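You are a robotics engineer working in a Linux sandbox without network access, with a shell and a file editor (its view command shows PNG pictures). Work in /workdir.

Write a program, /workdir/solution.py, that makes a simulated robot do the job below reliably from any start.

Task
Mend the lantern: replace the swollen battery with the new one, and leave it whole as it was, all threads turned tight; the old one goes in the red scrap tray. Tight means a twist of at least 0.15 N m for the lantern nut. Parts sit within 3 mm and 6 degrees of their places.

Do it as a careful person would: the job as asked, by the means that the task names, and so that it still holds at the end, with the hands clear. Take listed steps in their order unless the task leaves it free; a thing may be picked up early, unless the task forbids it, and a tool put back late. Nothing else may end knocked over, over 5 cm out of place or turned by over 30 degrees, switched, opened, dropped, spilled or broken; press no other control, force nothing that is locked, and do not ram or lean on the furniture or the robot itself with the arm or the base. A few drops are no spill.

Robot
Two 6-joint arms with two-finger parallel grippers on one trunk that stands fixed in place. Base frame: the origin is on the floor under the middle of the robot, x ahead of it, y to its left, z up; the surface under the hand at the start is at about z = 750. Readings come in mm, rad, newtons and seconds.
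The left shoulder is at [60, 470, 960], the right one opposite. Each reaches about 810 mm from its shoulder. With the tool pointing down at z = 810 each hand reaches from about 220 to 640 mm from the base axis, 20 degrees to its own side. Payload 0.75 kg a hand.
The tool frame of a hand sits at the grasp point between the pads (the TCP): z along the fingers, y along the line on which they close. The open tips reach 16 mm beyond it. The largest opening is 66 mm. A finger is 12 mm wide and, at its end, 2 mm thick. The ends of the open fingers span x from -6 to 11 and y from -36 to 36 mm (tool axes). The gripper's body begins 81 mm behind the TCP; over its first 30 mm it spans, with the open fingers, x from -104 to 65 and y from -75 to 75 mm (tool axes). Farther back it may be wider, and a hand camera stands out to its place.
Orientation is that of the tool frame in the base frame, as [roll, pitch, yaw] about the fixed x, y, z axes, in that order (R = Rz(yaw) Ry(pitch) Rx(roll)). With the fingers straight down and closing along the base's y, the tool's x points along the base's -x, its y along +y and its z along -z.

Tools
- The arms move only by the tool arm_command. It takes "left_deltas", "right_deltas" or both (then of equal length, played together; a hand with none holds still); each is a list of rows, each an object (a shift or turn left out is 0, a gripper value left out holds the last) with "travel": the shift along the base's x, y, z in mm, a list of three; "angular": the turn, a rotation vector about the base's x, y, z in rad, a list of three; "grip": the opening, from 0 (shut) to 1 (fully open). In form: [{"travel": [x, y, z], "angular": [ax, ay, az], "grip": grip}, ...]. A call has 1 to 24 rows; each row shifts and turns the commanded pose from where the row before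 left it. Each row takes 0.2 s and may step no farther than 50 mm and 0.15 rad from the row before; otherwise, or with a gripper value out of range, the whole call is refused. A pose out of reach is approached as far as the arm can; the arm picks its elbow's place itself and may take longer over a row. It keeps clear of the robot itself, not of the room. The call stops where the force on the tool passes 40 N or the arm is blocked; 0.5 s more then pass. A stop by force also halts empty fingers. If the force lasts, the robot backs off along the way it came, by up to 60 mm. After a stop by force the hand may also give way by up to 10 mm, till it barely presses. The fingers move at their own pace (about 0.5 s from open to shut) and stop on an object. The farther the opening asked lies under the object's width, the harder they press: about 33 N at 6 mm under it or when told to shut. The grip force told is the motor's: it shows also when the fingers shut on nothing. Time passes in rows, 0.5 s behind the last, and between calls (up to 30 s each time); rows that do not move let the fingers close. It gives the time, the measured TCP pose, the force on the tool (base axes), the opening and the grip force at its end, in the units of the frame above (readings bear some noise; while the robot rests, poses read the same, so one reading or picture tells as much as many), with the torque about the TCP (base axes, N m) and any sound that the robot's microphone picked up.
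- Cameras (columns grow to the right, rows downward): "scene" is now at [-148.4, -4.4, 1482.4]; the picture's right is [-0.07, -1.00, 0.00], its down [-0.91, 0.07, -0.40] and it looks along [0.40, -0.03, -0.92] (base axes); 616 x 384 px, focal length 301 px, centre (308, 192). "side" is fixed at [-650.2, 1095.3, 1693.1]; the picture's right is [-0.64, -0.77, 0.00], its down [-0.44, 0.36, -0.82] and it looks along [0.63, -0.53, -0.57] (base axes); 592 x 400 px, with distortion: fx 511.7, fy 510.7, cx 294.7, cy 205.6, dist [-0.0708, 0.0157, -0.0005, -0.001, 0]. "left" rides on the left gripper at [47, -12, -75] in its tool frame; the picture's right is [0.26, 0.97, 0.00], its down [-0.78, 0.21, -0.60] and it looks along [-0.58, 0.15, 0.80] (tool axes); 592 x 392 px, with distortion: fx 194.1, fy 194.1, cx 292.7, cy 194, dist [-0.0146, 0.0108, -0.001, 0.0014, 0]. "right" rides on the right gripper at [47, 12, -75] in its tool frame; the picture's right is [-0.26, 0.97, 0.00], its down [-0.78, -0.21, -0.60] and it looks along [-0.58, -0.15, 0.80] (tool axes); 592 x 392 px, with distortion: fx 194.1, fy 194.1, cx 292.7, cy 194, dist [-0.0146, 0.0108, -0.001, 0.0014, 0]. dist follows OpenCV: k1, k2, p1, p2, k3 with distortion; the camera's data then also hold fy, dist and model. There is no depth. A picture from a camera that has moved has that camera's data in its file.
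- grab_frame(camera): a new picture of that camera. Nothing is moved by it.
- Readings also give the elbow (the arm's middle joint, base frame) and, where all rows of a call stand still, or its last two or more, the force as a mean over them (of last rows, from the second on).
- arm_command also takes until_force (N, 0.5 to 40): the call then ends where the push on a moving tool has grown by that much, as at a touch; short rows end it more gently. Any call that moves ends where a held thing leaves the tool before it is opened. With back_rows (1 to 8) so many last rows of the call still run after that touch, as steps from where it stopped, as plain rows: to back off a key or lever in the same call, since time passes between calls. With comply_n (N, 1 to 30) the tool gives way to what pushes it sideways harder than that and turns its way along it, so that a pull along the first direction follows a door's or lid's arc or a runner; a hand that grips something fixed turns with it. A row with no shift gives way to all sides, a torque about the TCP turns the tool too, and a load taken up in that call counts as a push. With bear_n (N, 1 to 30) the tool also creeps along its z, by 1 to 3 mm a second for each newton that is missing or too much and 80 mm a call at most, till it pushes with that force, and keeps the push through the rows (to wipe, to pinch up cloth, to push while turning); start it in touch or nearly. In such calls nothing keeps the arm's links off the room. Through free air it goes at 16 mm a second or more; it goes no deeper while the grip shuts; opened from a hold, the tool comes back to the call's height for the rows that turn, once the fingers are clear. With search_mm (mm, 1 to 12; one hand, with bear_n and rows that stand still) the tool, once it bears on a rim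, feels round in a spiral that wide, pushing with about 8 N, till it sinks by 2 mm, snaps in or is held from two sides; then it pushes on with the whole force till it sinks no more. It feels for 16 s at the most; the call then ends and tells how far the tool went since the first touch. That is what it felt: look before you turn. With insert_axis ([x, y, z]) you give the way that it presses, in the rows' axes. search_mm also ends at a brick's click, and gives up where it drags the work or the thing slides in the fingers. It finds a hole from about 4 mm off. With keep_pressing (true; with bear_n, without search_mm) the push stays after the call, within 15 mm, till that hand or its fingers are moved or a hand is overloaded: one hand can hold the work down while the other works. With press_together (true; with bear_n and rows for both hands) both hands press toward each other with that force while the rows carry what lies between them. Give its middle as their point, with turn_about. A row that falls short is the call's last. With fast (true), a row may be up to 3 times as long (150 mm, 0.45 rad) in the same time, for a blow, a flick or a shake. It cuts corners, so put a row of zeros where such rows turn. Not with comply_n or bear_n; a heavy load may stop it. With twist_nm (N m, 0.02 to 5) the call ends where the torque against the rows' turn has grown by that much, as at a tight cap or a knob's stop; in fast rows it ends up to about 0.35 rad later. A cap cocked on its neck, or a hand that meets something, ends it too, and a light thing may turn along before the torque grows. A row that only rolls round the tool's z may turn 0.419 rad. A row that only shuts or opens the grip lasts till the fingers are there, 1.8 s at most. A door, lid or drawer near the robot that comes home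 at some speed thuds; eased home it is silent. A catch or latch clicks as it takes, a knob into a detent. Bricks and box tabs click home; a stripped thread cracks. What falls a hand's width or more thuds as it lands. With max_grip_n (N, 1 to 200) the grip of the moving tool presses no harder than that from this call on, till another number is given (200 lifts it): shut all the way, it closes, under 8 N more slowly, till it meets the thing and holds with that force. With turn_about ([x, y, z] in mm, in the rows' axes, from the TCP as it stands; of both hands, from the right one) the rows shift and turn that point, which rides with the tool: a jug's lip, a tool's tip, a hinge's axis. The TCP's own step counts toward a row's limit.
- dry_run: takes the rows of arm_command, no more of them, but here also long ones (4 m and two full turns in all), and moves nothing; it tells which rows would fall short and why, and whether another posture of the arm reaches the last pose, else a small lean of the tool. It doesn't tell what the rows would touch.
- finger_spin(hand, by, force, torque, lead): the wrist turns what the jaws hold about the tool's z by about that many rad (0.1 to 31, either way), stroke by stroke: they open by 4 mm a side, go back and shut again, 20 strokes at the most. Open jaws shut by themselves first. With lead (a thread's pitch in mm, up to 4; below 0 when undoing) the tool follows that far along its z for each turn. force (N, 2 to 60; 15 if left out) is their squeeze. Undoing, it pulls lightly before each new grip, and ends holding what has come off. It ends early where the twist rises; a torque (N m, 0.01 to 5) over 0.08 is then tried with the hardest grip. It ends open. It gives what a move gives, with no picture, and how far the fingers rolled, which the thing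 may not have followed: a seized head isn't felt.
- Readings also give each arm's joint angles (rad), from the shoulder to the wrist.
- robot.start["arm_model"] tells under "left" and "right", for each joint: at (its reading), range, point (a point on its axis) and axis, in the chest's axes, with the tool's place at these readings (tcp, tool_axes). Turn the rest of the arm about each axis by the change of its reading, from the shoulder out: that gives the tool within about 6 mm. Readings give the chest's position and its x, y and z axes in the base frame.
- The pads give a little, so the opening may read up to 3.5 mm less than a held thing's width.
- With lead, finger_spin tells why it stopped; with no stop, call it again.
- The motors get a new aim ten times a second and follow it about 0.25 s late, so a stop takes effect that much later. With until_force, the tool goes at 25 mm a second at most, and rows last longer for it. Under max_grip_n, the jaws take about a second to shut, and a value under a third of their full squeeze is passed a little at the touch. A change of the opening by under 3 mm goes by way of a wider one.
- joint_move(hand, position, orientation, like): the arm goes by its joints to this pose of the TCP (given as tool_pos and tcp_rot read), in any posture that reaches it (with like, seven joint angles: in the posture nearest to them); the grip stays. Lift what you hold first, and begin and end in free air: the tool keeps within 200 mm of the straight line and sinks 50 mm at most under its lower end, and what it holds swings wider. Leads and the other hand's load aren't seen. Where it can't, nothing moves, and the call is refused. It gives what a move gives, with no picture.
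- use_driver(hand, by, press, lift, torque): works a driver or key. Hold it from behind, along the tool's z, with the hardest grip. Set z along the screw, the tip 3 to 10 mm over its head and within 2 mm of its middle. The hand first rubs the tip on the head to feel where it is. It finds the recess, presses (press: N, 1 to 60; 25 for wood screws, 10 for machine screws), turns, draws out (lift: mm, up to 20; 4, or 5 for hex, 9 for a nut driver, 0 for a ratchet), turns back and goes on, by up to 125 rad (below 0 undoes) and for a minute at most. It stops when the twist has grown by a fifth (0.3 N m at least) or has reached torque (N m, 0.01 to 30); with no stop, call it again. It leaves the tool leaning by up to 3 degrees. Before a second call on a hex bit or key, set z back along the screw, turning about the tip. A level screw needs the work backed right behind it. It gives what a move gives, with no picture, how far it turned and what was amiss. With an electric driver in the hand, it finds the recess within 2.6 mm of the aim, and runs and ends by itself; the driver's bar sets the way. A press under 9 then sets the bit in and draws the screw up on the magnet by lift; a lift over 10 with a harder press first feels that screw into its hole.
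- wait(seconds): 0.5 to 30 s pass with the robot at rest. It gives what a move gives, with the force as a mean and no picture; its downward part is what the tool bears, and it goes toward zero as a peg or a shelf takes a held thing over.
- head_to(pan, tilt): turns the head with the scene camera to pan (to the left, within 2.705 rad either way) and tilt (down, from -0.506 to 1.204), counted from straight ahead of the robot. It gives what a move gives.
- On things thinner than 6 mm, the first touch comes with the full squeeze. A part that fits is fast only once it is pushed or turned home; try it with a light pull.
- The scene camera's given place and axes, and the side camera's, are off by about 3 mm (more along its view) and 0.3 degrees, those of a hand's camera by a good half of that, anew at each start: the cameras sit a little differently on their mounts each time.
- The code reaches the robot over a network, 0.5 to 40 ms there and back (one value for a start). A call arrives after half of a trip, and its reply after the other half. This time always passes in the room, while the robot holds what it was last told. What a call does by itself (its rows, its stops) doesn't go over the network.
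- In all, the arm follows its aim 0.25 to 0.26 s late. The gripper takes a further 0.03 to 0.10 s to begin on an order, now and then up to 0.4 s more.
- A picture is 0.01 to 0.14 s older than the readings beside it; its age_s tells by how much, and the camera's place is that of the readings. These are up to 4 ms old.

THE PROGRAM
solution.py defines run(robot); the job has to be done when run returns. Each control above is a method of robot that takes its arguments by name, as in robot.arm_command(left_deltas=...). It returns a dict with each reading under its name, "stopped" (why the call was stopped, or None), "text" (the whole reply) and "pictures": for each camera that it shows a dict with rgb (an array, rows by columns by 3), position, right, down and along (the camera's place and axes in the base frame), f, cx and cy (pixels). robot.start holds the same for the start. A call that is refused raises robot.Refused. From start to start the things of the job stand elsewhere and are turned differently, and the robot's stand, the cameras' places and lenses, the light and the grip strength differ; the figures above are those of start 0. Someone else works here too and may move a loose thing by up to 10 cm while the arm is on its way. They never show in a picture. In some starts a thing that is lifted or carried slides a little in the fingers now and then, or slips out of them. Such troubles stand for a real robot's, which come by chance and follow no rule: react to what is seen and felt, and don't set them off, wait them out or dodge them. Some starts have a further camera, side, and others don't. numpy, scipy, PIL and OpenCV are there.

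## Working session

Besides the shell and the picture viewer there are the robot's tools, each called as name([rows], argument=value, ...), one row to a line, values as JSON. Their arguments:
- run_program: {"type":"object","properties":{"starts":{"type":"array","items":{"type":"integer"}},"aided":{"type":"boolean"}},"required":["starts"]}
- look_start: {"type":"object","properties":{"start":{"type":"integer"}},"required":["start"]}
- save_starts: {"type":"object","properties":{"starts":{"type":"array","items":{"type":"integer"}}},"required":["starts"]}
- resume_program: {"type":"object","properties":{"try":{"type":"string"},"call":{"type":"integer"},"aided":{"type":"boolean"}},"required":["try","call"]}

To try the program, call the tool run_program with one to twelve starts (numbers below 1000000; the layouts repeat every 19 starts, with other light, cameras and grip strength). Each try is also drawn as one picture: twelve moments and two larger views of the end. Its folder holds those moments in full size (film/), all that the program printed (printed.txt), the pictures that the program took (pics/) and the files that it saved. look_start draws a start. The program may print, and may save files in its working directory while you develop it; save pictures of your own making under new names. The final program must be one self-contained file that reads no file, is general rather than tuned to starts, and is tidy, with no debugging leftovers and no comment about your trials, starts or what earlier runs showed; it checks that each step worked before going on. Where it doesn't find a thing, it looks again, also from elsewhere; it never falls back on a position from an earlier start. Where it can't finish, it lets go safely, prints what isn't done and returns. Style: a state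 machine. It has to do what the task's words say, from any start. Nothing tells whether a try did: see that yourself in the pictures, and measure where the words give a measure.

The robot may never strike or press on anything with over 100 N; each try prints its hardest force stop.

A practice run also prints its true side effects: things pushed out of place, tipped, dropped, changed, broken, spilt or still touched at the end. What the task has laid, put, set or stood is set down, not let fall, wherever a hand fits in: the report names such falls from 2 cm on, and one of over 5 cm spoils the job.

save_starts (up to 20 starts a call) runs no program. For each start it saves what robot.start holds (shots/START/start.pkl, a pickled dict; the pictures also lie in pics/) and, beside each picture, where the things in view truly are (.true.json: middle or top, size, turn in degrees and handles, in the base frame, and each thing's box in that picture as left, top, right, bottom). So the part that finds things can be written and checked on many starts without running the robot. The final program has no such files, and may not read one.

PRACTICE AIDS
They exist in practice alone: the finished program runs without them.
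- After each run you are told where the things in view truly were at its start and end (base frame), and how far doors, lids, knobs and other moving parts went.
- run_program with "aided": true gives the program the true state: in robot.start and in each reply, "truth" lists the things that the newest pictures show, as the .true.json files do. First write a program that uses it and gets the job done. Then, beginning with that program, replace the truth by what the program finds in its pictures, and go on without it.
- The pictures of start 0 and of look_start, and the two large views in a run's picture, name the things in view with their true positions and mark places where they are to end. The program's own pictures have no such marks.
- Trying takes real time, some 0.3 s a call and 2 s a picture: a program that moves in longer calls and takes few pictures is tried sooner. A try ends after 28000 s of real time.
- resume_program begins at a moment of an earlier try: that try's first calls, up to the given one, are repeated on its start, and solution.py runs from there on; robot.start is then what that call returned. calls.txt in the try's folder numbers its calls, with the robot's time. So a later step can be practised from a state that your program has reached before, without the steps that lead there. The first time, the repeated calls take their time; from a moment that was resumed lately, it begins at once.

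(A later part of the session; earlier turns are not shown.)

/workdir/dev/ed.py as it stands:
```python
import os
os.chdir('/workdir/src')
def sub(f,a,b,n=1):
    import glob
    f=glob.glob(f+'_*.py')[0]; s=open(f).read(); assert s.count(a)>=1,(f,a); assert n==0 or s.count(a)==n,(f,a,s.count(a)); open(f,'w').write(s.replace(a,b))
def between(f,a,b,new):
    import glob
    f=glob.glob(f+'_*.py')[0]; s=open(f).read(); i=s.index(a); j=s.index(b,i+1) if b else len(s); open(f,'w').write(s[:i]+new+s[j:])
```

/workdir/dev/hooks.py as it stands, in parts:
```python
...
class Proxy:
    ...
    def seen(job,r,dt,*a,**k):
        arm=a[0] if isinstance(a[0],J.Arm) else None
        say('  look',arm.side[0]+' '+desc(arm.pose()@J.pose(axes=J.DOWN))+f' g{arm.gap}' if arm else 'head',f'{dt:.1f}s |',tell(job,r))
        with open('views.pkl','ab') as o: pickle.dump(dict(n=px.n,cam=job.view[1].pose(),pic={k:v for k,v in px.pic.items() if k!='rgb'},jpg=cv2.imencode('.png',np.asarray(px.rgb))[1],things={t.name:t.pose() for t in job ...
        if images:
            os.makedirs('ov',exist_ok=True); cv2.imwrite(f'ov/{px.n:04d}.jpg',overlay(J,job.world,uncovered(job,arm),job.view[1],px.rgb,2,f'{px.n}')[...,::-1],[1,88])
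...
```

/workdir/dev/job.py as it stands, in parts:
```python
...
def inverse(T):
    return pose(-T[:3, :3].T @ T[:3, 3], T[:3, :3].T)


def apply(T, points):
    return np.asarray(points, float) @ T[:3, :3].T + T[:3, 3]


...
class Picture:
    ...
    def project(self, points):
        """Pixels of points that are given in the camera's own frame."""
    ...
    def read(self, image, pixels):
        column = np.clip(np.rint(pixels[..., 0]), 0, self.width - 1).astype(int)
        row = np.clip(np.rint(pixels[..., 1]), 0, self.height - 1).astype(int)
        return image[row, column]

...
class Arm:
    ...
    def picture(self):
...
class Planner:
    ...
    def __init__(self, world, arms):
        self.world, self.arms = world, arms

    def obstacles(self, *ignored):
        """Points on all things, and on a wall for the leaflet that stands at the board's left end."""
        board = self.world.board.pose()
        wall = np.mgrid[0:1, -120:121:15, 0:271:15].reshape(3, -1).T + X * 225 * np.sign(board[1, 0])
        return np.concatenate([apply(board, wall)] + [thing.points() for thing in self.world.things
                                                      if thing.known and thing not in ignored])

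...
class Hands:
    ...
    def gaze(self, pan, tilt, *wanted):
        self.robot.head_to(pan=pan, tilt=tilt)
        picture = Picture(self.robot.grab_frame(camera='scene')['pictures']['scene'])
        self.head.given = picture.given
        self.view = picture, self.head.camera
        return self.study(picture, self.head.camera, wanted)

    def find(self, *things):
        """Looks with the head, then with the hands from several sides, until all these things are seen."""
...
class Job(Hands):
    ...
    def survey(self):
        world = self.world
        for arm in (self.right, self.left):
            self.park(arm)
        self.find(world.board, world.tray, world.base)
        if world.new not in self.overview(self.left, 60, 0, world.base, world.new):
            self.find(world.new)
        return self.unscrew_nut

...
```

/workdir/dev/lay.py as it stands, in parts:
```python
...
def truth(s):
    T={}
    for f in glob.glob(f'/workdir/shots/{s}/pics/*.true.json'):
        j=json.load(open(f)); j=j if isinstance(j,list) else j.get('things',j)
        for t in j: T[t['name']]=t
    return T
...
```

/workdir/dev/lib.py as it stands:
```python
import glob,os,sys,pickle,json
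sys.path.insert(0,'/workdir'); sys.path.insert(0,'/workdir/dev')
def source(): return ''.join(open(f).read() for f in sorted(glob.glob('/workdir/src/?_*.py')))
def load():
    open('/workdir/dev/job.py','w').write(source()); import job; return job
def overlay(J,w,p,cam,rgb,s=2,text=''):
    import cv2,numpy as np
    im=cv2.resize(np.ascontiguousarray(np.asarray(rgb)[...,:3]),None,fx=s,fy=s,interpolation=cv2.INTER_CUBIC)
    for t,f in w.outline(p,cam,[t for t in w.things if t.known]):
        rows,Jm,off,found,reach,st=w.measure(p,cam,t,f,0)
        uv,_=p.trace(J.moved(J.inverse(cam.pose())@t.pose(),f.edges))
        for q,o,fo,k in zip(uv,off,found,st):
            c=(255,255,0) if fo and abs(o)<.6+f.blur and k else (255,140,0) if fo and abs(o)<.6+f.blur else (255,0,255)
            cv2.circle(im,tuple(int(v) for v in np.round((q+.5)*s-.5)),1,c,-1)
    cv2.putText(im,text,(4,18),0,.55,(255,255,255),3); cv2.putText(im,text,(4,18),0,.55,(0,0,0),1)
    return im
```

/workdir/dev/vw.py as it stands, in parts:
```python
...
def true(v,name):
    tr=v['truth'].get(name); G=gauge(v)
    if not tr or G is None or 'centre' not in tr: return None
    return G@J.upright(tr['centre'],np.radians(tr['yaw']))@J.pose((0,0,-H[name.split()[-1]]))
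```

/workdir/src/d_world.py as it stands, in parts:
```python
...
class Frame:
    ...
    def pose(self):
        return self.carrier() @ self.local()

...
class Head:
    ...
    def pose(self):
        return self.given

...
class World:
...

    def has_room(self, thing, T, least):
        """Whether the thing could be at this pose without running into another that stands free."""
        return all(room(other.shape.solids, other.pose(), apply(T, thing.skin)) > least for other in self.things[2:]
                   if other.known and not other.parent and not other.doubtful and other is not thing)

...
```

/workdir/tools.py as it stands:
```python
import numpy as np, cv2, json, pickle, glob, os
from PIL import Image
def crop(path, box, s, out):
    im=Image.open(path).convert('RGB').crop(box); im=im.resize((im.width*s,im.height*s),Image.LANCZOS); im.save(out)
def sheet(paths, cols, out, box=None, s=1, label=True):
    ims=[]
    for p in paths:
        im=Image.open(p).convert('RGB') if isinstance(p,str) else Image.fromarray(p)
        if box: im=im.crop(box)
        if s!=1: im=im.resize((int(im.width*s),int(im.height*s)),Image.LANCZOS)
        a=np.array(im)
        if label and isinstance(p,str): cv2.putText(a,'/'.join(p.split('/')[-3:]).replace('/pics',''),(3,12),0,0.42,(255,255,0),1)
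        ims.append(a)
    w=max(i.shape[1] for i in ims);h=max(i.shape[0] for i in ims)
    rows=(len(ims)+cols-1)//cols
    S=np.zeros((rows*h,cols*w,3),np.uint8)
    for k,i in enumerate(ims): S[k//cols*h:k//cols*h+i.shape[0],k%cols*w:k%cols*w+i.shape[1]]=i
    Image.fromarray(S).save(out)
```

resume_program(try="009_start0", call=424, aided=true)

```text
start 0: the program crashed; ended at 626 s after 116 calls; force stops 0; side effects: ln nut is still touched; picture: runs/010_start0/film.png
truly, at the start (base frame, mm): lantern base middle [274.0, 182.0, 830.0], turned -94.0 degrees; new battery middle [277.0, 13.0, 788.0], turned -97.0 degrees; lantern deck middle [275.0, 182.0, 845.0], turned -94.0 degrees; lantern globe middle [275.0, 182.0, 864.0], turned -94.0 degrees; lantern nut middle [275.0, 182.0, 906.0], turned -94.0 degrees; red scrap tray inside top [335.0, -127.0, 754.0], turned -68.0 degrees; red scrap tray middle [335.0, -127.0, 765.0], turned -68.0 degrees; blue repair board middle [319.0, 194.0, 754.0], turned -90.0 degrees; lantern leaflet middle [327.0, 680.0, 883.0], turned -88.0 degrees; tweezers middle [479.0, 72.0, 755.0], turned 76.0 degrees; tweezer leaf middle [481.0, 59.0, 754.0], turned to -0.0 degrees (shut 0.0, open 4.0); driver chip middle [483.0, 180.0, 751.0], turned -50.0 degrees; red probe lead middle [505.0, 162.0, 753.0]; black tester clip middle [546.0, 360.0, 755.0], turned -56.0 degrees; green hook clip lead middle [571.0, 500.0, 752.0]; yellow hook clip lead middle [575.0, 503.0, 752.0]
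truly, at the end (base frame, mm): lantern base middle [246.0, 195.0, 835.0], turned -96.0 degrees; new battery middle [260.0, 219.0, 800.0], turned -96.0 degrees; lantern deck middle [242.0, 196.0, 849.0], turned -97.0 degrees; lantern globe middle [236.0, 196.0, 867.0], turned -76.0 degrees; lantern nut middle [225.0, 197.0, 908.0], turned -21.0 degrees; swollen battery middle [326.0, -112.0, 786.0], turned -68.0 degrees; red scrap tray inside top [335.0, -127.0, 754.0], turned -68.0 degrees; blue repair board middle [319.0, 194.0, 754.0], turned -90.0 degrees; driver chip middle [483.0, 180.0, 751.0], turned -50.0 degrees; red probe lead middle [505.0, 162.0, 753.0]; tweezers middle [479.0, 72.0, 755.0], turned 76.0 degrees; tweezer leaf middle [481.0, 59.0, 754.0], turned to -0.0 degrees (shut 0.0, open 4.0); red test probe middle [544.0, 146.0, 755.0], turned 97.0 degrees; short stand iron plug middle [487.0, -480.0, 801.0], turned 90.0 degrees; black probe lead middle [546.0, 269.0, 754.0]; red tester clip middle [534.0, 302.0, 755.0], turned -98.0 degrees
truly, parts that move: tweezer leaf turns from 0 (shut) to 4 (open) degrees: -0 at the start, -0 to -0 on the way, -0 at the end; iron strip switch turns from -12 (shut) to 12 (open) degrees: -12 at the start, -12 to -12 on the way, -12 at the end
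16.4] [(-32.0, 907.0), (-107.0, 832.0)] None
1.5 j6 1.308 cmd-read 0.000 tq [0.27, 0.14, -0.07] F [1.6, -4.1, 2.1] [(-28.0, 908.0), (-103.0, 832.0)] stopped in row 4 (left hand): the held thing left the tool; the commanded pose is now the measured one
1.8 j6 1.013 cmd-read -0.011 tq [-0.11, -0.18, -0.04] F [-1.6, -0.9, 0.4] [(-28.0, 907.0), (-104.0, 832.0)] None
2.1 j6 0.709 cmd-read -0.012 tq [-0.13, -0.16, 0.02] F [-1.3, -0.7, -1.0] [(-28.0, 907.0), (-104.0, 832.0)] None
2.4 j6 0.405 cmd-read -0.010 tq [-0.14, -0.13, 0.06] F [-3.8, 4.2, -1.5] [(-28.0, 908.0), (-104.0, 832.0)] None
2.7 j6 0.102 cmd-read -0.006 tq [-0.18, -0.18, 0.03] F [-4.6, 4.9, -2.0] [(-28.0, 907.0), (-104.0, 832.0)] None
3.0 j6 -0.192 cmd-read -0.011 tq [-0.19, -0.21, 0.05] F [-4.6, 5.8, -1.8] [(-28.0, 907.0), (-104.0, 832.0)] None
3.3 j6 -0.495 cmd-read -0.010 tq [-0.15, -0.15, 0.03] F [-3.6, 4.4, -2.2] [(-28.0, 907.0), (-104.0, 831.0)] None
3.6 j6 -0.798 cmd-read -0.009 tq [0.02, -0.03, 0.06] F [-4.2, 4.4, -0.1] [(-28.0, 907.0), (-104.0, 832.0)] None
3.9 j6 -1.093 cmd-read -0.013 tq [-0.11, -0.06, 0.07] F [-6.3, 6.4, 0.1] [(-28.0, 907.0), (-103.0, 832.0)] None
4.2 j6 -1.385 cmd-read -0.015 tq [-0.18, -0.06, 0.1] F [-4.7, 8.2, -0.6] [(-28.0, 908.0), (-103.0, 833.0)] None
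4.5 j6 -1.680 cmd-read -0.016 tq [-0.23, -0.05, 0.06] F [-4.1, 5.8, 0.6] [(-28.0, 908.0), (-103.0, 833.0)] None
4.8 j6 -1.974 cmd-read -0.016 tq [-0.19, -0.08, 0.09] F [-5.1, 6.6, -1.6] [(-28.0, 908.0), (-103.0, 832.0)] None
5.1 j6 -2.274 cmd-read -0.016 tq [-0.1, 0.01, 0.06] F [-4.2, 5.5, -0.3] [(-28.0, 908.0), (-103.0, 832.0)] None
Traceback (most recent call last):
  File "solution.py", line 20, in run
    arm.send(arm.bear()); job.regrip(arm,high)
                          ~~~~~~~~~~^^^^^^^^^^
  File "/workdir/dev/job.py", line 1425, in regrip
    self.align(arm, lambda: pose(nut.pose()[:3, 3] + Z * NUT.grip.height, turn(Z * yaw) @ DOWN), nut, 1.0)
    ~~~~~~~~~~^^^^^^^^^^^^^^^^^^^^^^^^^^^^^^^^^^^^^^^^^^^^^^^^^^^^^^^^^^^^^^^^^^^^^^^^^^^^^^^^^^^^^^^^^^^^
  File "/workdir/dev/job.py", line 1109, in align
    aim = self.follow(arm, goal, wanted)
  File "/workdir/dev/job.py", line 1096, in follow
    raise Setback(f'the {wanted.name} is not where it was')
job.Setback: the lantern nut is not where it was
```

```bash
cd /workdir; head -42 runs/010_start0/printed.txt | cut -c1-170; cat runs/010_start0/log.txt | grep STOP
```

```text
press j6 2.677 cmd-read -0.005 tq [0.01, -0.01, -0.05] F [5.7, -5.9, 17.3] [(122.0, 907.0), (-104.0, 830.0)] None
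0.6 j6 2.079 cmd-read -0.010 tq [0.15, -0.06, 0.02] F [1.1, -1.2, 16.8] [(88.0, 907.0), (-104.0, 830.0)] None
1.2 j6 1.477 cmd-read -0.004 tq [0.08, -0.15, -0.02] F [1.2, -2.4, 13.7] [(53.0, 907.0), (-104.0, 830.0)] None
1.8 j6 0.882 cmd-read -0.009 tq [0.03, -0.28, -0.02] F [1.5, -2.4, 13.8] [(19.0, 907.0), (-104.0, 830.0)] None
2.4 j6 0.282 cmd-read -0.008 tq [0.06, -0.3, 0.0] F [1.3, -1.7, 16.3] [(-15.0, 906.0), (-104.0, 830.0)] None
3.0 j6 -0.316 cmd-read -0.010 tq [-0.03, -0.31, 0.05] F [1.3, -1.8, 14.7] [(-50.0, 906.0), (-104.0, 830.0)] None
3.6 j6 -0.918 cmd-read -0.009 tq [-0.07, -0.26, 0.02] F [0.2, -1.3, 14.4] [(-84.0, 906.0), (-104.0, 830.0)] None
3.9 j6 -1.220 cmd-read -0.006 tq [-0.09, -0.27, 0.02] F [-1.0, 0.4, 13.1] [(-102.0, 906.0), (-104.0, 830.0)] None
4.2 j6 -1.518 cmd-read -0.009 tq [-0.05, -0.18, 0.01] F [2.9, -3.1, 16.1] [(-119.0, 906.0), (-104.0, 830.0)] None
4.5 j6 -1.816 cmd-read -0.009 tq [0.15, -0.03, 0.01] F [2.6, -2.4, 16.6] [(-136.0, 906.0), (-104.0, 830.0)] None
4.8 j6 -2.122 cmd-read -0.005 tq [0.0, -0.22, 0.02] F [-0.2, 0.5, 15.2] [(-153.0, 906.0), (-104.0, 830.0)] None
5.1 j6 -2.419 cmd-read -0.008 tq [-0.19, -0.34, 0.01] F [-1.3, 1.0, 10.7] [(-170.0, 906.0), (-104.0, 830.0)] None
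press j6 2.673 cmd-read -0.008 tq [0.3, 0.1, -0.03] F [3.5, -7.1, 20.5] [(-170.0, 906.0), (-103.0, 830.0)] None
0.3 j6 2.370 cmd-read -0.009 tq [0.34, 0.06, 0.03] F [2.6, -5.3, 21.4] [(173.0, 906.0), (-103.0, 830.0)] None
0.6 j6 2.078 cmd-read -0.014 tq [-0.11, -0.11, 0.05] F [1.6, -1.6, 17.5] [(156.0, 906.0), (-103.0, 830.0)] None
0.9 j6 1.781 cmd-read -0.016 tq [-0.06, -0.06, 0.11] F [0.3, -1.6, 18.3] [(139.0, 906.0), (-103.0, 830.0)] None
1.2 j6 1.488 cmd-read -0.022 tq [-0.07, -0.08, 0.21] F [1.1, -1.7, 18.8] [(122.0, 906.0), (-103.0, 830.0)] None
1.5 j6 1.184 cmd-read -0.017 tq [0.15, 0.06, 0.12] F [1.9, -2.2, 16.0] [(110.0, 906.0), (-103.0, 830.0)] None
1.8 j6 0.881 cmd-read -0.015 tq [-0.08, -0.08, 0.17] F [-0.6, 0.2, 14.3] [(100.0, 906.0), (-103.0, 830.0)] None
2.1 j6 0.588 cmd-read -0.022 tq [-0.07, -0.11, 0.2] F [0.4, -0.6, 14.8] [(83.0, 906.0), (-103.0, 830.0)] None
2.4 j6 0.288 cmd-read -0.022 tq [-0.11, -0.06, 0.24] F [0.5, 0.0, 15.0] [(66.0, 906.0), (-103.0, 830.0)] None
2.7 j6 -0.010 cmd-read -0.023 tq [-0.09, -0.05, 0.28] F [-0.6, 2.0, 13.1] [(49.0, 906.0), (-103.0, 830.0)] None
3.0 j6 -0.302 cmd-read -0.030 tq [-0.15, -0.08, 0.3] F [0.0, 1.5, 13.5] [(32.0, 906.0), (-104.0, 830.0)] None
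3.3 j6 -0.597 cmd-read -0.034 tq [0.2, 0.07, 0.28] F [3.4, -1.4, 17.6] [(15.0, 906.0), (-104.0, 830.0)] None
3.6 j6 -0.906 cmd-read -0.026 tq [0.15, -0.05, 0.31] F [3.0, -1.6, 14.5] [(-1.0, 906.0), (-104.0, 830.0)] None
3.9 j6 -1.203 cmd-read -0.035 tq [0.17, 0.03, 0.36] F [3.6, -2.3, 16.7] [(-13.0, 906.0), (-104.0, 830.0)] None
4.2 j6 -1.509 cmd-read -0.033 tq [0.06, -0.17, 0.28] F [4.0, 0.5, 12.6] [(-19.0, 906.0), (-104.0, 830.0)] None
4.5 j6 -1.779 cmd-read -0.064 tq [0.41, -0.28, 0.63] F [6.3, -2.2, 15.6] [(-23.0, 906.0), (-104.0, 831.0)] None
4.8 j6 -2.113 cmd-read -0.027 tq [-0.35, -0.54, 0.24] F [5.5, -0.2, 12.8] [(-29.0, 906.0), (-104.0, 831.0)] None
5.1 j6 -2.405 cmd-read -0.039 tq [0.4, -0.45, 0.47] F [4.7, -4.2, 16.4] [(-29.0, 907.0), (-104.0, 832.0)] None
press j6 2.678 cmd-read -0.009 tq [-0.05, 0.0, 0.12] F [2.5, -4.4, 16.9] [(-29.0, 906.0), (-105.0, 830.0)] None
0.3 j6 2.401 cmd-read -0.033 tq [0.12, 0.08, 0.38] F [1.5, -5.5, 15.2] [(-29.0, 906.0), (-105.0, 831.0)] None
0.6 j6 2.089 cmd-read -0.022 tq [-0.08, 0.24, 0.21] F [0.7, -6.7, 14.7] [(-29.0, 907.0), (-105.0, 831.0)] None
0.9 j6 1.773 cmd-read -0.003 tq [0.22, -0.11, 0.06] F [-2.7, -7.4, 18.0] [(-31.0, 908.0), (-106.0, 833.0)] None
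1.2 j6 1.480 cmd-read -0.006 tq [0.0, -0.06, 0.13] F [-5.0, -5.6, 16.4] [(-32.0, 907.0), (-107.0, 832.0)] None
1.5 j6 1.308 cmd-read 0.000 tq [0.27, 0.14, -0.07] F [1.6, -4.1, 2.1] [(-28.0, 908.0), (-103.0, 832.0)] stopped in row 4 (left hand): the held thing left the tool; the co
1.8 j6 1.013 cmd-read -0.011 tq [-0.11, -0.18, -0.04] F [-1.6, -0.9, 0.4] [(-28.0, 907.0), (-104.0, 832.0)] None
2.1 j6 0.709 cmd-read -0.012 tq [-0.13, -0.16, 0.02] F [-1.3, -0.7, -1.0] [(-28.0, 907.0), (-104.0, 832.0)] None
2.4 j6 0.405 cmd-read -0.010 tq [-0.14, -0.13, 0.06] F [-3.8, 4.2, -1.5] [(-28.0, 908.0), (-104.0, 832.0)] None
2.7 j6 0.102 cmd-read -0.006 tq [-0.18, -0.18, 0.03] F [-4.6, 4.9, -2.0] [(-28.0, 907.0), (-104.0, 832.0)] None
3.0 j6 -0.192 cmd-read -0.011 tq [-0.19, -0.21, 0.05] F [-4.6, 5.8, -1.8] [(-28.0, 907.0), (-104.0, 832.0)] None
3.3 j6 -0.495 cmd-read -0.010 tq [-0.15, -0.15, 0.03] F [-3.6, 4.4, -2.2] [(-28.0, 907.0), (-104.0, 831.0)] None
   #511 arm_command STOP/SOUND stopped in row 4 (left hand): the held thing left the tool; the commanded pose is now the measured one None
```

View /workdir/runs/010_start0/film.png

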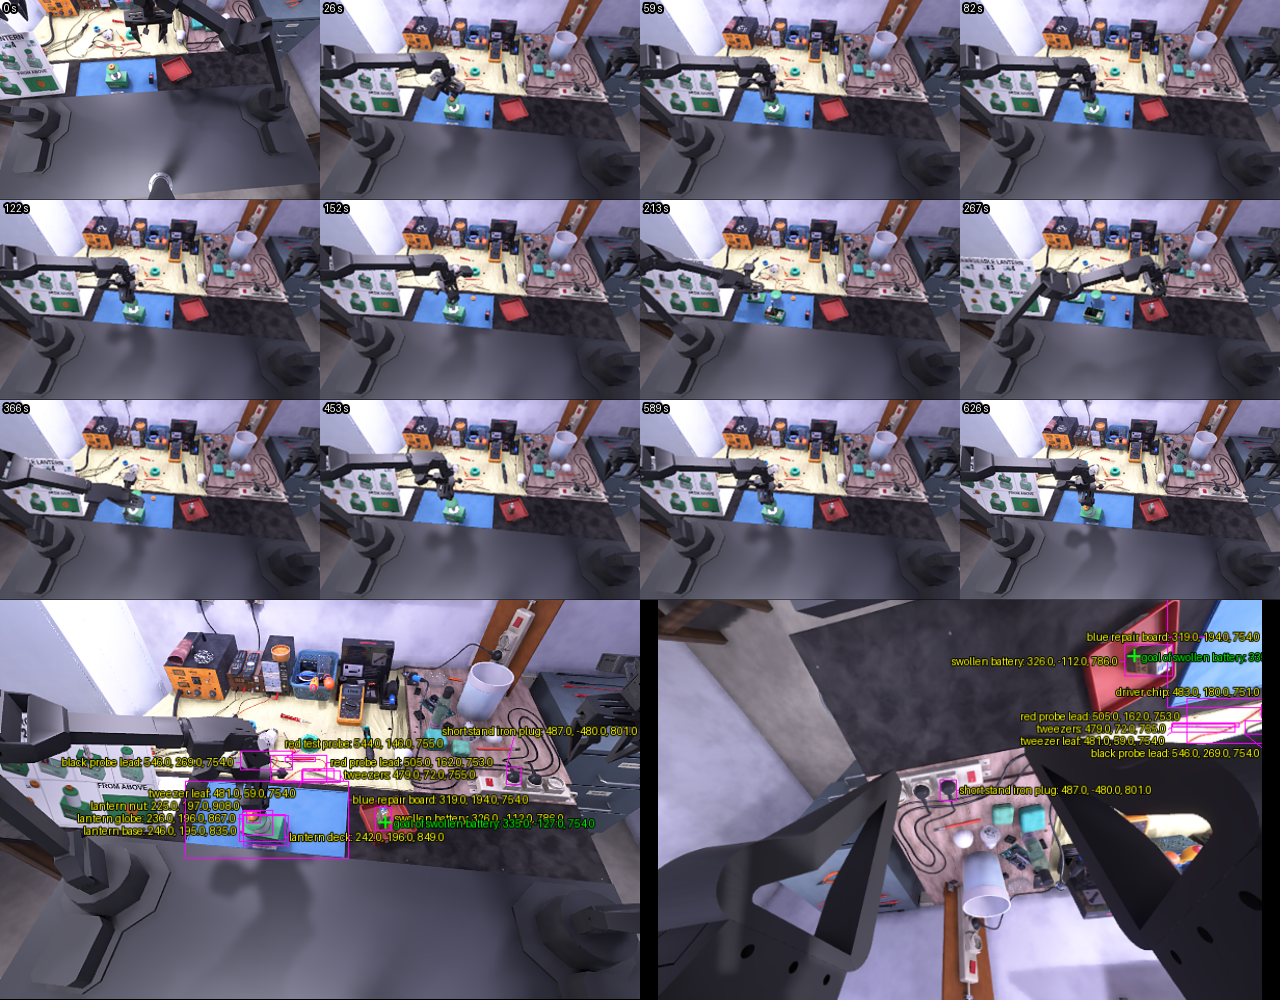

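```bash
cd /workdir/dev; cat lay.py t_plan.py; ls ../shots | tr '\n' ' '; python - <<'E'
import json,glob,numpy as np
for s in range(19):
    t=json.load(open(glob.glob(f'/workdir/shots/{s}/pics/*scene*.true.json')[0]))
    t=t['things'] if isinstance(t,dict) else t
    d={x['name']:x for x in t}
    b=d['blue repair board']; l=d.get('lantern leaflet'); a=np.radians(b['yaw']); R=np.array([[np.cos(a),np.sin(a)],[-np.sin(a),np.cos(a)]])
    f=lambda x:(R@(np.array(x['centre'][:2])-b['centre'][:2])).round()
    print(s,b['centre'],b['yaw'],'leaf',l and (f(l),l['yaw']-b['yaw'],l['size'],l['centre'][2]),'base',f(d['lantern base']),d['lantern base']['yaw']-b['yaw'])
E
```

```text
import pickle,numpy as np,json,glob
def truth(s):
    T={}
    for f in glob.glob(f'/workdir/shots/{s}/pics/*.true.json'):
        j=json.load(open(f)); j=j if isinstance(j,list) else j.get('things',j)
        for t in j: T[t['name']]=t
    return T
if __name__=='__main__':
  for s in range(19):
    T=truth(s)
    g=lambda n:tuple(int(v) for v in(*T[n]['centre'][:2],T[n]['yaw'])) if n in T else None
    r=lambda n,sy: int(np.hypot(T[n]['centre'][0]-60,T[n]['centre'][1]-sy)) if n in T else -1
    print(s,'B',g('blue repair board'),'L',g('lantern nut'),T['lantern nut']['centre'][2],r('lantern nut',470),r('lantern nut',-470),'N',g('new battery'),r('new battery',470),r('new battery',-470),'T',g('red scrap tray'),r('red scrap tray',-470),'F',g('lantern leaflet'))
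from lib import *
J=load(); from job import *
import time
from lay import truth
np.set_printoptions(linewidth=200,suppress=True,precision=0)
ims=[]
for s in map(int,sys.argv[1:] or range(19)):
    class Rb: start=pickle.load(open(f'/workdir/shots/{s}/start.pkl','rb'))
    T=truth(s); j=Job(Rb); w=j.world; P=j.planner
    h=j.head; p=Picture(Rb.start['pictures']['scene']); h.given=p.given
    for t in (w.board,w.tray): w.locate(p,h.camera,t,True)
    for t,n in ((w.base,'lantern nut'),(w.new,'new battery')): t.put(upright((*T[n]['centre'][:2],756),np.radians(T[n]['yaw'])),SLIDING)
    j.right.parked=True
    im=np.full((300,460,3),255,np.uint8); ims.append(im)
    def draw(t,c=(255,0,0)):
        pts=t.points() if t is not w.board else apply(t.pose(),[[210,105,0],[210,-105,0],[-210,-105,0],[-210,105,0]])
        q=apply(inverse(pose(w.board.pose()[:3,3])),pts); cv2.polylines(im,[cv2.convexHull(np.c_[230-q[:,1],150-q[:,0]].astype(np.int32))],True,c,1)
    for t in (w.board,w.base,w.new): draw(t,(0,0,0))
    cv2.putText(im,str(s),(5,20),0,.6,(0,0,0))
    out=[]; t0=time.time()
    def carry(thing,places,next_arm=None):
        m=places() and P.move(thing,P.holds(thing,[j.place_of(thing)]),places(),next_arm)
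        if not m: return False
        thing.put(m.place.local,SEATED,m.place.parent); out.append(f"{thing.name.split()[-1][:3] if 'batt' not in thing.name else thing.name[:3]}:{m.arm.side[0]}{np.arcsin(-m.hold[2,0]):.1f}"+(f"{pose_of(m.place)[:2,3]}" if not m.place.parent else '>'))
        if not m.place.parent: draw(thing)
        for a in j.arms: a.parked=a is not m.arm
        return True
    j.carry=carry
    try:
        a,lo,hi=j.wrench(); out.append(f'sweep {hi-lo:.1f}')
        j.set_aside(w.nut,w.old,w.deck,w.globe); j.remove_globe(); j.remove_deck()
        j.seats[w.old]=j.seats[w.new]=Place(upright((-27,0,5)),w.base,LIP+3); w.old.put(upright((-27,0,5)),SEATED,w.base)
        j.scrap_old_battery(); j.fit_new_battery(); j.fit_deck(); j.fit_globe()
    except Setback as e: out.append('FAIL '+str(e))
    print(s,*out,f'{time.time()-t0:.0f}s',flush=True)
from tools import sheet; sheet(ims,4,'/workdir/v/a.png',s=.8)
0 1 10 11 12 13 14 15 16 17 18 2 3 4 5 6 7 8 9 0 [319.0, 194.0, 754.0] -90.0 leaf (array([-486.,    8.]), 2.0, [420.0, 193.0, 265.0], 883.0) base [ 12. -45.] -4.0
1 [326.0, 54.0, 754.0] -87.0 leaf (array([-447.,   16.]), -5.0, [420.0, 193.0, 265.0], 883.0) base [-12. -15.] 42.0
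2 [328.0, 162.0, 754.0] -87.0 leaf None base [47. 22.] 25.0
3 [452.0, 48.0, 754.0] -90.0 leaf None base [-118.   43.] 5.0
4 [360.0, 34.0, 754.0] -88.0 leaf None base [-27. -29.] 23.0Traceback (most recent call last):
  File "<stdin>", line 6, in <module>
KeyError: 'blue repair board'
```

```bash
cd /workdir/dev; python - <<'E'
import numpy as np
from lay import truth
for s in range(19):
    d=truth(s)
    b=d.get('blue repair board'); l=d.get('lantern leaflet')
    if not b: print(s,'no board',l and (l['centre'],l['yaw']),d['lantern nut']['centre']); continue
    a=np.radians(b['yaw']); R=np.array([[np.cos(a),np.sin(a)],[-np.sin(a),np.cos(a)]])
    f=lambda x:(R@(np.array(x['centre'][:2])-b['centre'][:2])).round()
    print(s,b['centre'][:2],b['yaw'],'leaf',l and (f(l),l['yaw']-b['yaw']),'base',f(d['lantern nut']),d['lantern nut']['yaw']-b['yaw'],'new',f(d['new battery']) if 'new battery' in d else None)
E
OMP_NUM_THREADS=1 python t_plan.py 3 8; cd ..; python - <<'E'
from tools import sheet
from PIL import Image; import numpy as np,glob
sheet([np.array(Image.open(f))[...,:3] for s in (8,3) for c in ('scene','left') for f in glob.glob(f'shots/{s}/pics/*{c}.png')],2,'v/a.png',s=1.1)
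E
```

```text
0 [319.0, 194.0] -90.0 leaf (array([-486.,    8.]), 2.0) base [ 12. -44.] -4.0 new [181. -42.]
1 [326.0, 54.0] -87.0 leaf (array([-447.,   16.]), -5.0) base [-13. -15.] 42.0 new [-49.  72.]
2 [328.0, 162.0] -87.0 leaf None base [46. 23.] 25.0 new [-61.  40.]
3 [452.0, 48.0] -90.0 leaf None base [-118.   44.] 5.0 new [-6. 59.]
4 [360.0, 34.0] -88.0 leaf None base [-27. -28.] 23.0 new [155. -30.]
5 no board None [303.0, 188.0, 906.0]
6 [380.0, 50.0] -90.0 leaf None base [ 20. -44.] 9.0 new [-52.  78.]
7 [419.0, 145.0] -91.0 leaf (array([-485.,  -13.]), -2.0) base [ 12. -52.] 9.0 new [-114.   76.]
8 [329.0, 154.0] -87.0 leaf None base [-120.   44.] 15.0 new [180.  64.]
9 [425.0, 4.0] -90.0 leaf (array([-470.,    3.]), 2.0) base [-42. -22.] 34.0 new [120. -57.]
10 [334.0, 59.0] -89.0 leaf None base [31. -4.] 34.0 new [172.   1.]
11 [366.0, 139.0] -86.0 leaf None base [55. 37.] 3.0 new [-20. -61.]
12 [480.0, 147.0] -92.0 leaf None base [33.  9.] 11.0 new [-116.   40.]
13 [323.0, 117.0] -90.0 leaf None base [37. -7.] -51.0 new [146. -16.]
14 [463.0, 55.0] -93.0 leaf (array([-449.,  -31.]), 0.0) base [-4. -5.] -6.0 new [116.   5.]
15 [366.0, 152.0] -90.0 leaf None base [34. -8.] 15.0 new [167. -33.]
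16 [317.0, -2.0] -89.0 leaf None base [-59.  -3.] -28.0 new [102.  37.]
17 [353.0, 210.0] -90.0 leaf None base [-35. -11.] -22.0 new [186.  14.]
18 [322.0, 155.0] -88.0 leaf (array([-443.,    9.]), -3.0) base [ 43. -26.] -25.0 new [-66.  -2.]
3 sweep 3.5 nut:l-0.0[399.  76.] glo:l0.2[449.  26.] dec:l0.4[399. 166.] swo:l-0.0[379.   6.] swo:r0.2> FAIL no arm can bring the new battery to a free spot 3s
8 sweep 3.5 nut:l-0.0[407.  60.] glo:l-0.0[272. 175.] dec:l0.4[345. 108.] FAIL no arm can bring the swollen battery to a free spot 2s
```

View /workdir/v/a.png

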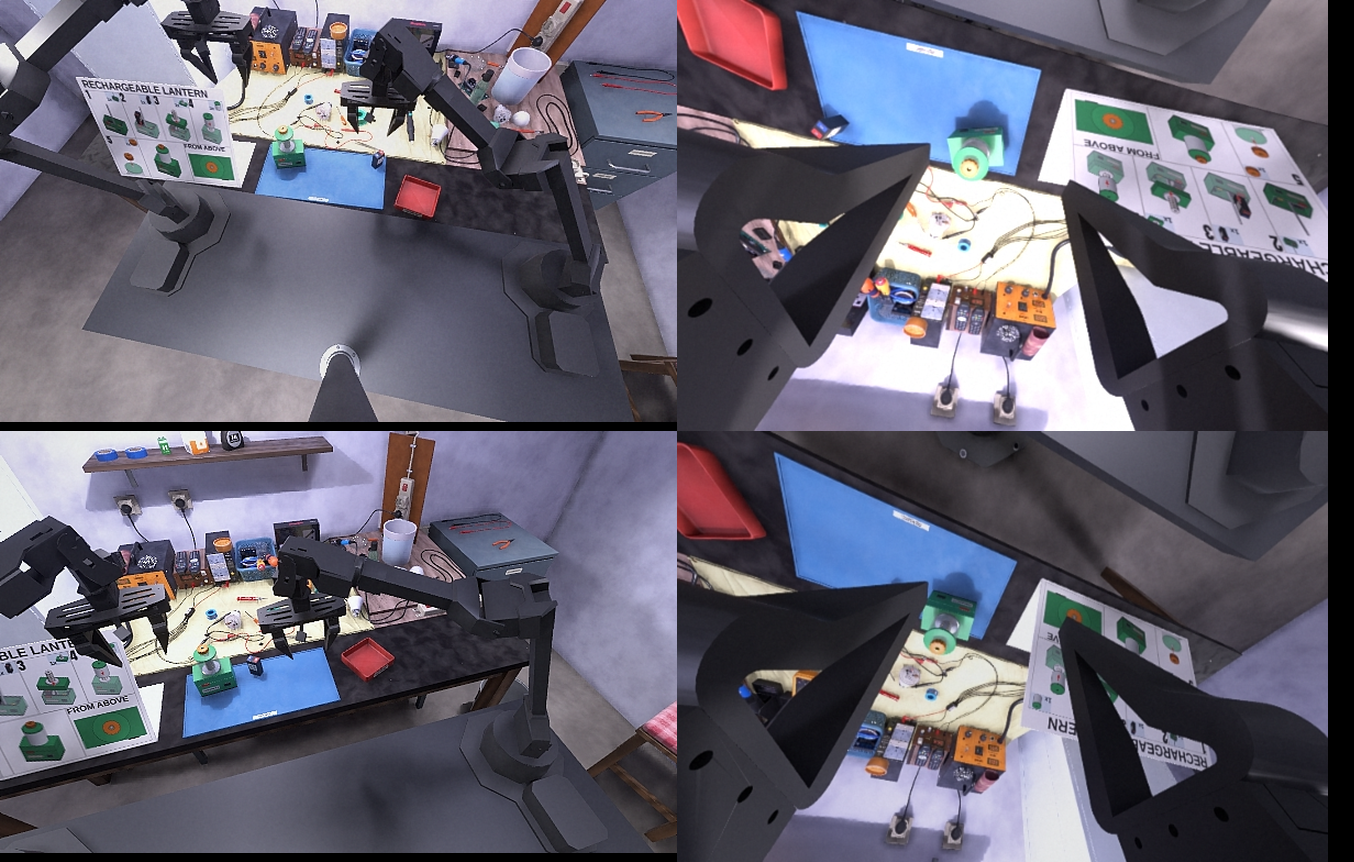

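```bash
cd /workdir/dev; cat > e1.py <<'E'
from ed import *
sub('d','''    def has_room(self''','''    def find_leaflet(self, picture, camera):
        """How far left of the board's middle the white leaflet begins: at the board's end, if that can't be seen."""
        board, steps = self.board.pose(), np.arange(222, 340, 2)
        points = [[(x * np.sign(board[1, 0]), y, TABLE - FLOOR) for x in steps] for y in range(-70, 71, 10)]
        light = picture.read(picture.channels['light'], picture.project(apply(inverse(camera.pose()) @ board, points)))
        white = light > (np.median(light.min(1)) + np.median(light[:, -10:])) / 2 + 5
        return np.percentile(steps[white.argmax(1)], 15) - 3

    def has_room(self''')
sub('f','''        self.world, self.arms = world, arms
''','''        self.world, self.arms, self.leaflet = world, arms, 220.0
''')
sub('f','+ X * 225 * np.sign(board[1, 0])','+ X * self.leaflet * np.sign(board[1, 0])')
sub('h','''        self.find(world.board, world.tray, world.base)
''','''        self.find(world.board, world.tray, world.base)
        self.gaze(*GAZES[1])
        self.planner.leaflet = world.find_leaflet(*self.view)
''')
E
python e1.py; sed -i 's/^    j.right.parked=True/    j.right.parked=True; P.leaflet=w.find_leaflet(p,h.camera)/; s/    out=\[\]; t0/    out=[f"wall {P.leaflet:.0f}"]; t0/' t_plan.py;  OMP_NUM_THREADS=1 python t_plan.py
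```

```text
0 wall 273 sweep 5.3 nut:l-0.0[393. 198.] glo:l-0.0[374.  98.] dec:l0.4[372. 298.] swo:l-0.4> new:l0.2> dec:l0.4> glo:l-0.0> 2s
1 wall 223 sweep 5.3 nut:l-0.0[264. -81.] glo:l0.2[342. -56.] dec:l0.4[346. 195.] swo:l0.2[260. -21.] swo:r0.2> new:l0.2> dec:l0.4> glo:l0.2> 11s
2 wall 227 sweep 5.3 nut:l-0.0[342. -19.] glo:l-0.0[374. 303.] dec:l0.4[277. 248.] swo:l0.2[272. -13.] swo:r0.2> new:l0.2> dec:l0.4> glo:l-0.0> 5s
3 wall 273 sweep 5.3 nut:l-0.0[399.  76.] glo:l0.2[449.  26.] dec:l0.4[399. 186.] swo:l0.2[379.  -4.] swo:r0.2> FAIL no arm can bring the new battery to a free spot 2s
4 wall 301 sweep 5.3 nut:l-0.0[282. 207.] glo:l-0.0[425. 101.] dec:l0.4[393. 190.] swo:l0.2[299. -53.] swo:r0.2> new:r0.2[299. -53.] new:l0.2> dec:l0.4> glo:l-0.0> 4s
5 wall 271 sweep 5.3 nut:l-0.0[240. -61.] glo:l-0.0[387. 241.] dec:l0.4[325.  34.] swo:l0.2[244.   9.] swo:r0.2> new:l0.2> dec:l0.4> glo:l-0.0> 4s
6 wall 227 sweep 5.3 nut:l-0.0[306. 183.] glo:l-0.0[406. 182.] dec:r0.4[354. -88.] swo:l0.2[435.   2.] swo:r0.2> new:l0.2> dec:r0.4> glo:l-0.0> 3s
7 wall 271 sweep 5.3 nut:l-0.0[485.  81.] glo:l-0.0[476. 161.] dec:l0.4[417. 272.] swo:l0.2[354.  -7.] swo:r0.2> new:l0.2> dec:l0.4> glo:l-0.0> 4s
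8 wall 263 sweep 3.8 nut:l-0.0[407.  60.] glo:l-0.0[272. 175.] dec:l0.4[345. 108.] swo:l-0.0[289.   5.] swo:r0.2> new:r0.2[289.   5.] new:l-0.0> dec:l0.4> glo:l-0.0> 5s
9 wall 219 sweep 5.3 nut:l-0.0[509.  90.] glo:r0.4[408. -59.] dec:l0.4[459. 130.] swo:l0.2[349.  -9.] swo:r0.4> new:r0.4[349.  -9.] new:l0.2> dec:l0.4> glo:r0.4> 13s
10 wall 229 sweep 5.3 nut:l-0.0[294. 173.] glo:l0.2[275. 113.] dec:l0.4[374. 175.] swo:r-0.0> new:r0.2[270. -57.] new:l0.2> dec:l0.4> glo:l0.2> 5s
11 wall 249 sweep 5.3 nut:l-0.0[443. 257.] glo:l-0.0[342. 259.] dec:l0.4[398. 183.] swo:l0.2[311.  -3.] swo:r0.2> new:l0.2> dec:l0.4> glo:l-0.0> 4s
12 wall 231 sweep 5.3 nut:l-0.0[442. 272.] glo:l0.2[419. 203.] dec:l0.4[413.  43.] swo:l0.2[400. -26.] swo:r0.2> new:l-0.0> dec:l0.4> glo:l0.2> 4s
13 wall 223 sweep 5.3 nut:l-0.0[375. 221.] glo:l-0.0[385.  11.] dec:l0.4[295. 232.] swo:l0.2[245. -48.] swo:r0.2> new:l-0.0> dec:l0.4> glo:l-0.0> 7s
14 wall 235 sweep 5.3 nut:l-0.0[500. 192.] glo:l0.2[440. 195.] dec:l0.4[400. -54.] swo:l0.2[384.  37.] swo:r0.4> new:r0.4[384.  37.] new:l0.2> dec:l0.4> glo:l0.2> 6s
15 wall 275 sweep 5.3 nut:l-0.0[419. 261.] glo:l-0.0[429. 191.] dec:l0.4[339. 270.] swo:l0.2[401.   0.] swo:r0.2> new:l0.2> dec:l0.4> glo:l-0.0> 3s
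16 wall 239 sweep 5.3 nut:l-0.0[317. -56.] glo:l-0.0[387.  -6.] dec:l0.4[268. -86.] swo:l0.2[246.  93.] swo:r0.4> new:r0.2[367. -66.] new:l0.2> dec:l0.4> glo:l-0.0> 11s
17 wall 219 sweep 5.3 nut:l-0.0[277. 107.] glo:l-0.0[416. 338.] dec:l0.4[387. 108.] swo:l0.2[287.  27.] swo:r0.2> new:l0.2> dec:l0.4> glo:l-0.0> 9s
18 wall 219 sweep 5.3 nut:l-0.0[400. 219.] glo:l-0.0[384.  49.] dec:l0.4[329. 288.] swo:l0.2[275. -13.] swo:r0.2> new:l0.2> dec:l0.4> glo:l-0.0> 3s
```

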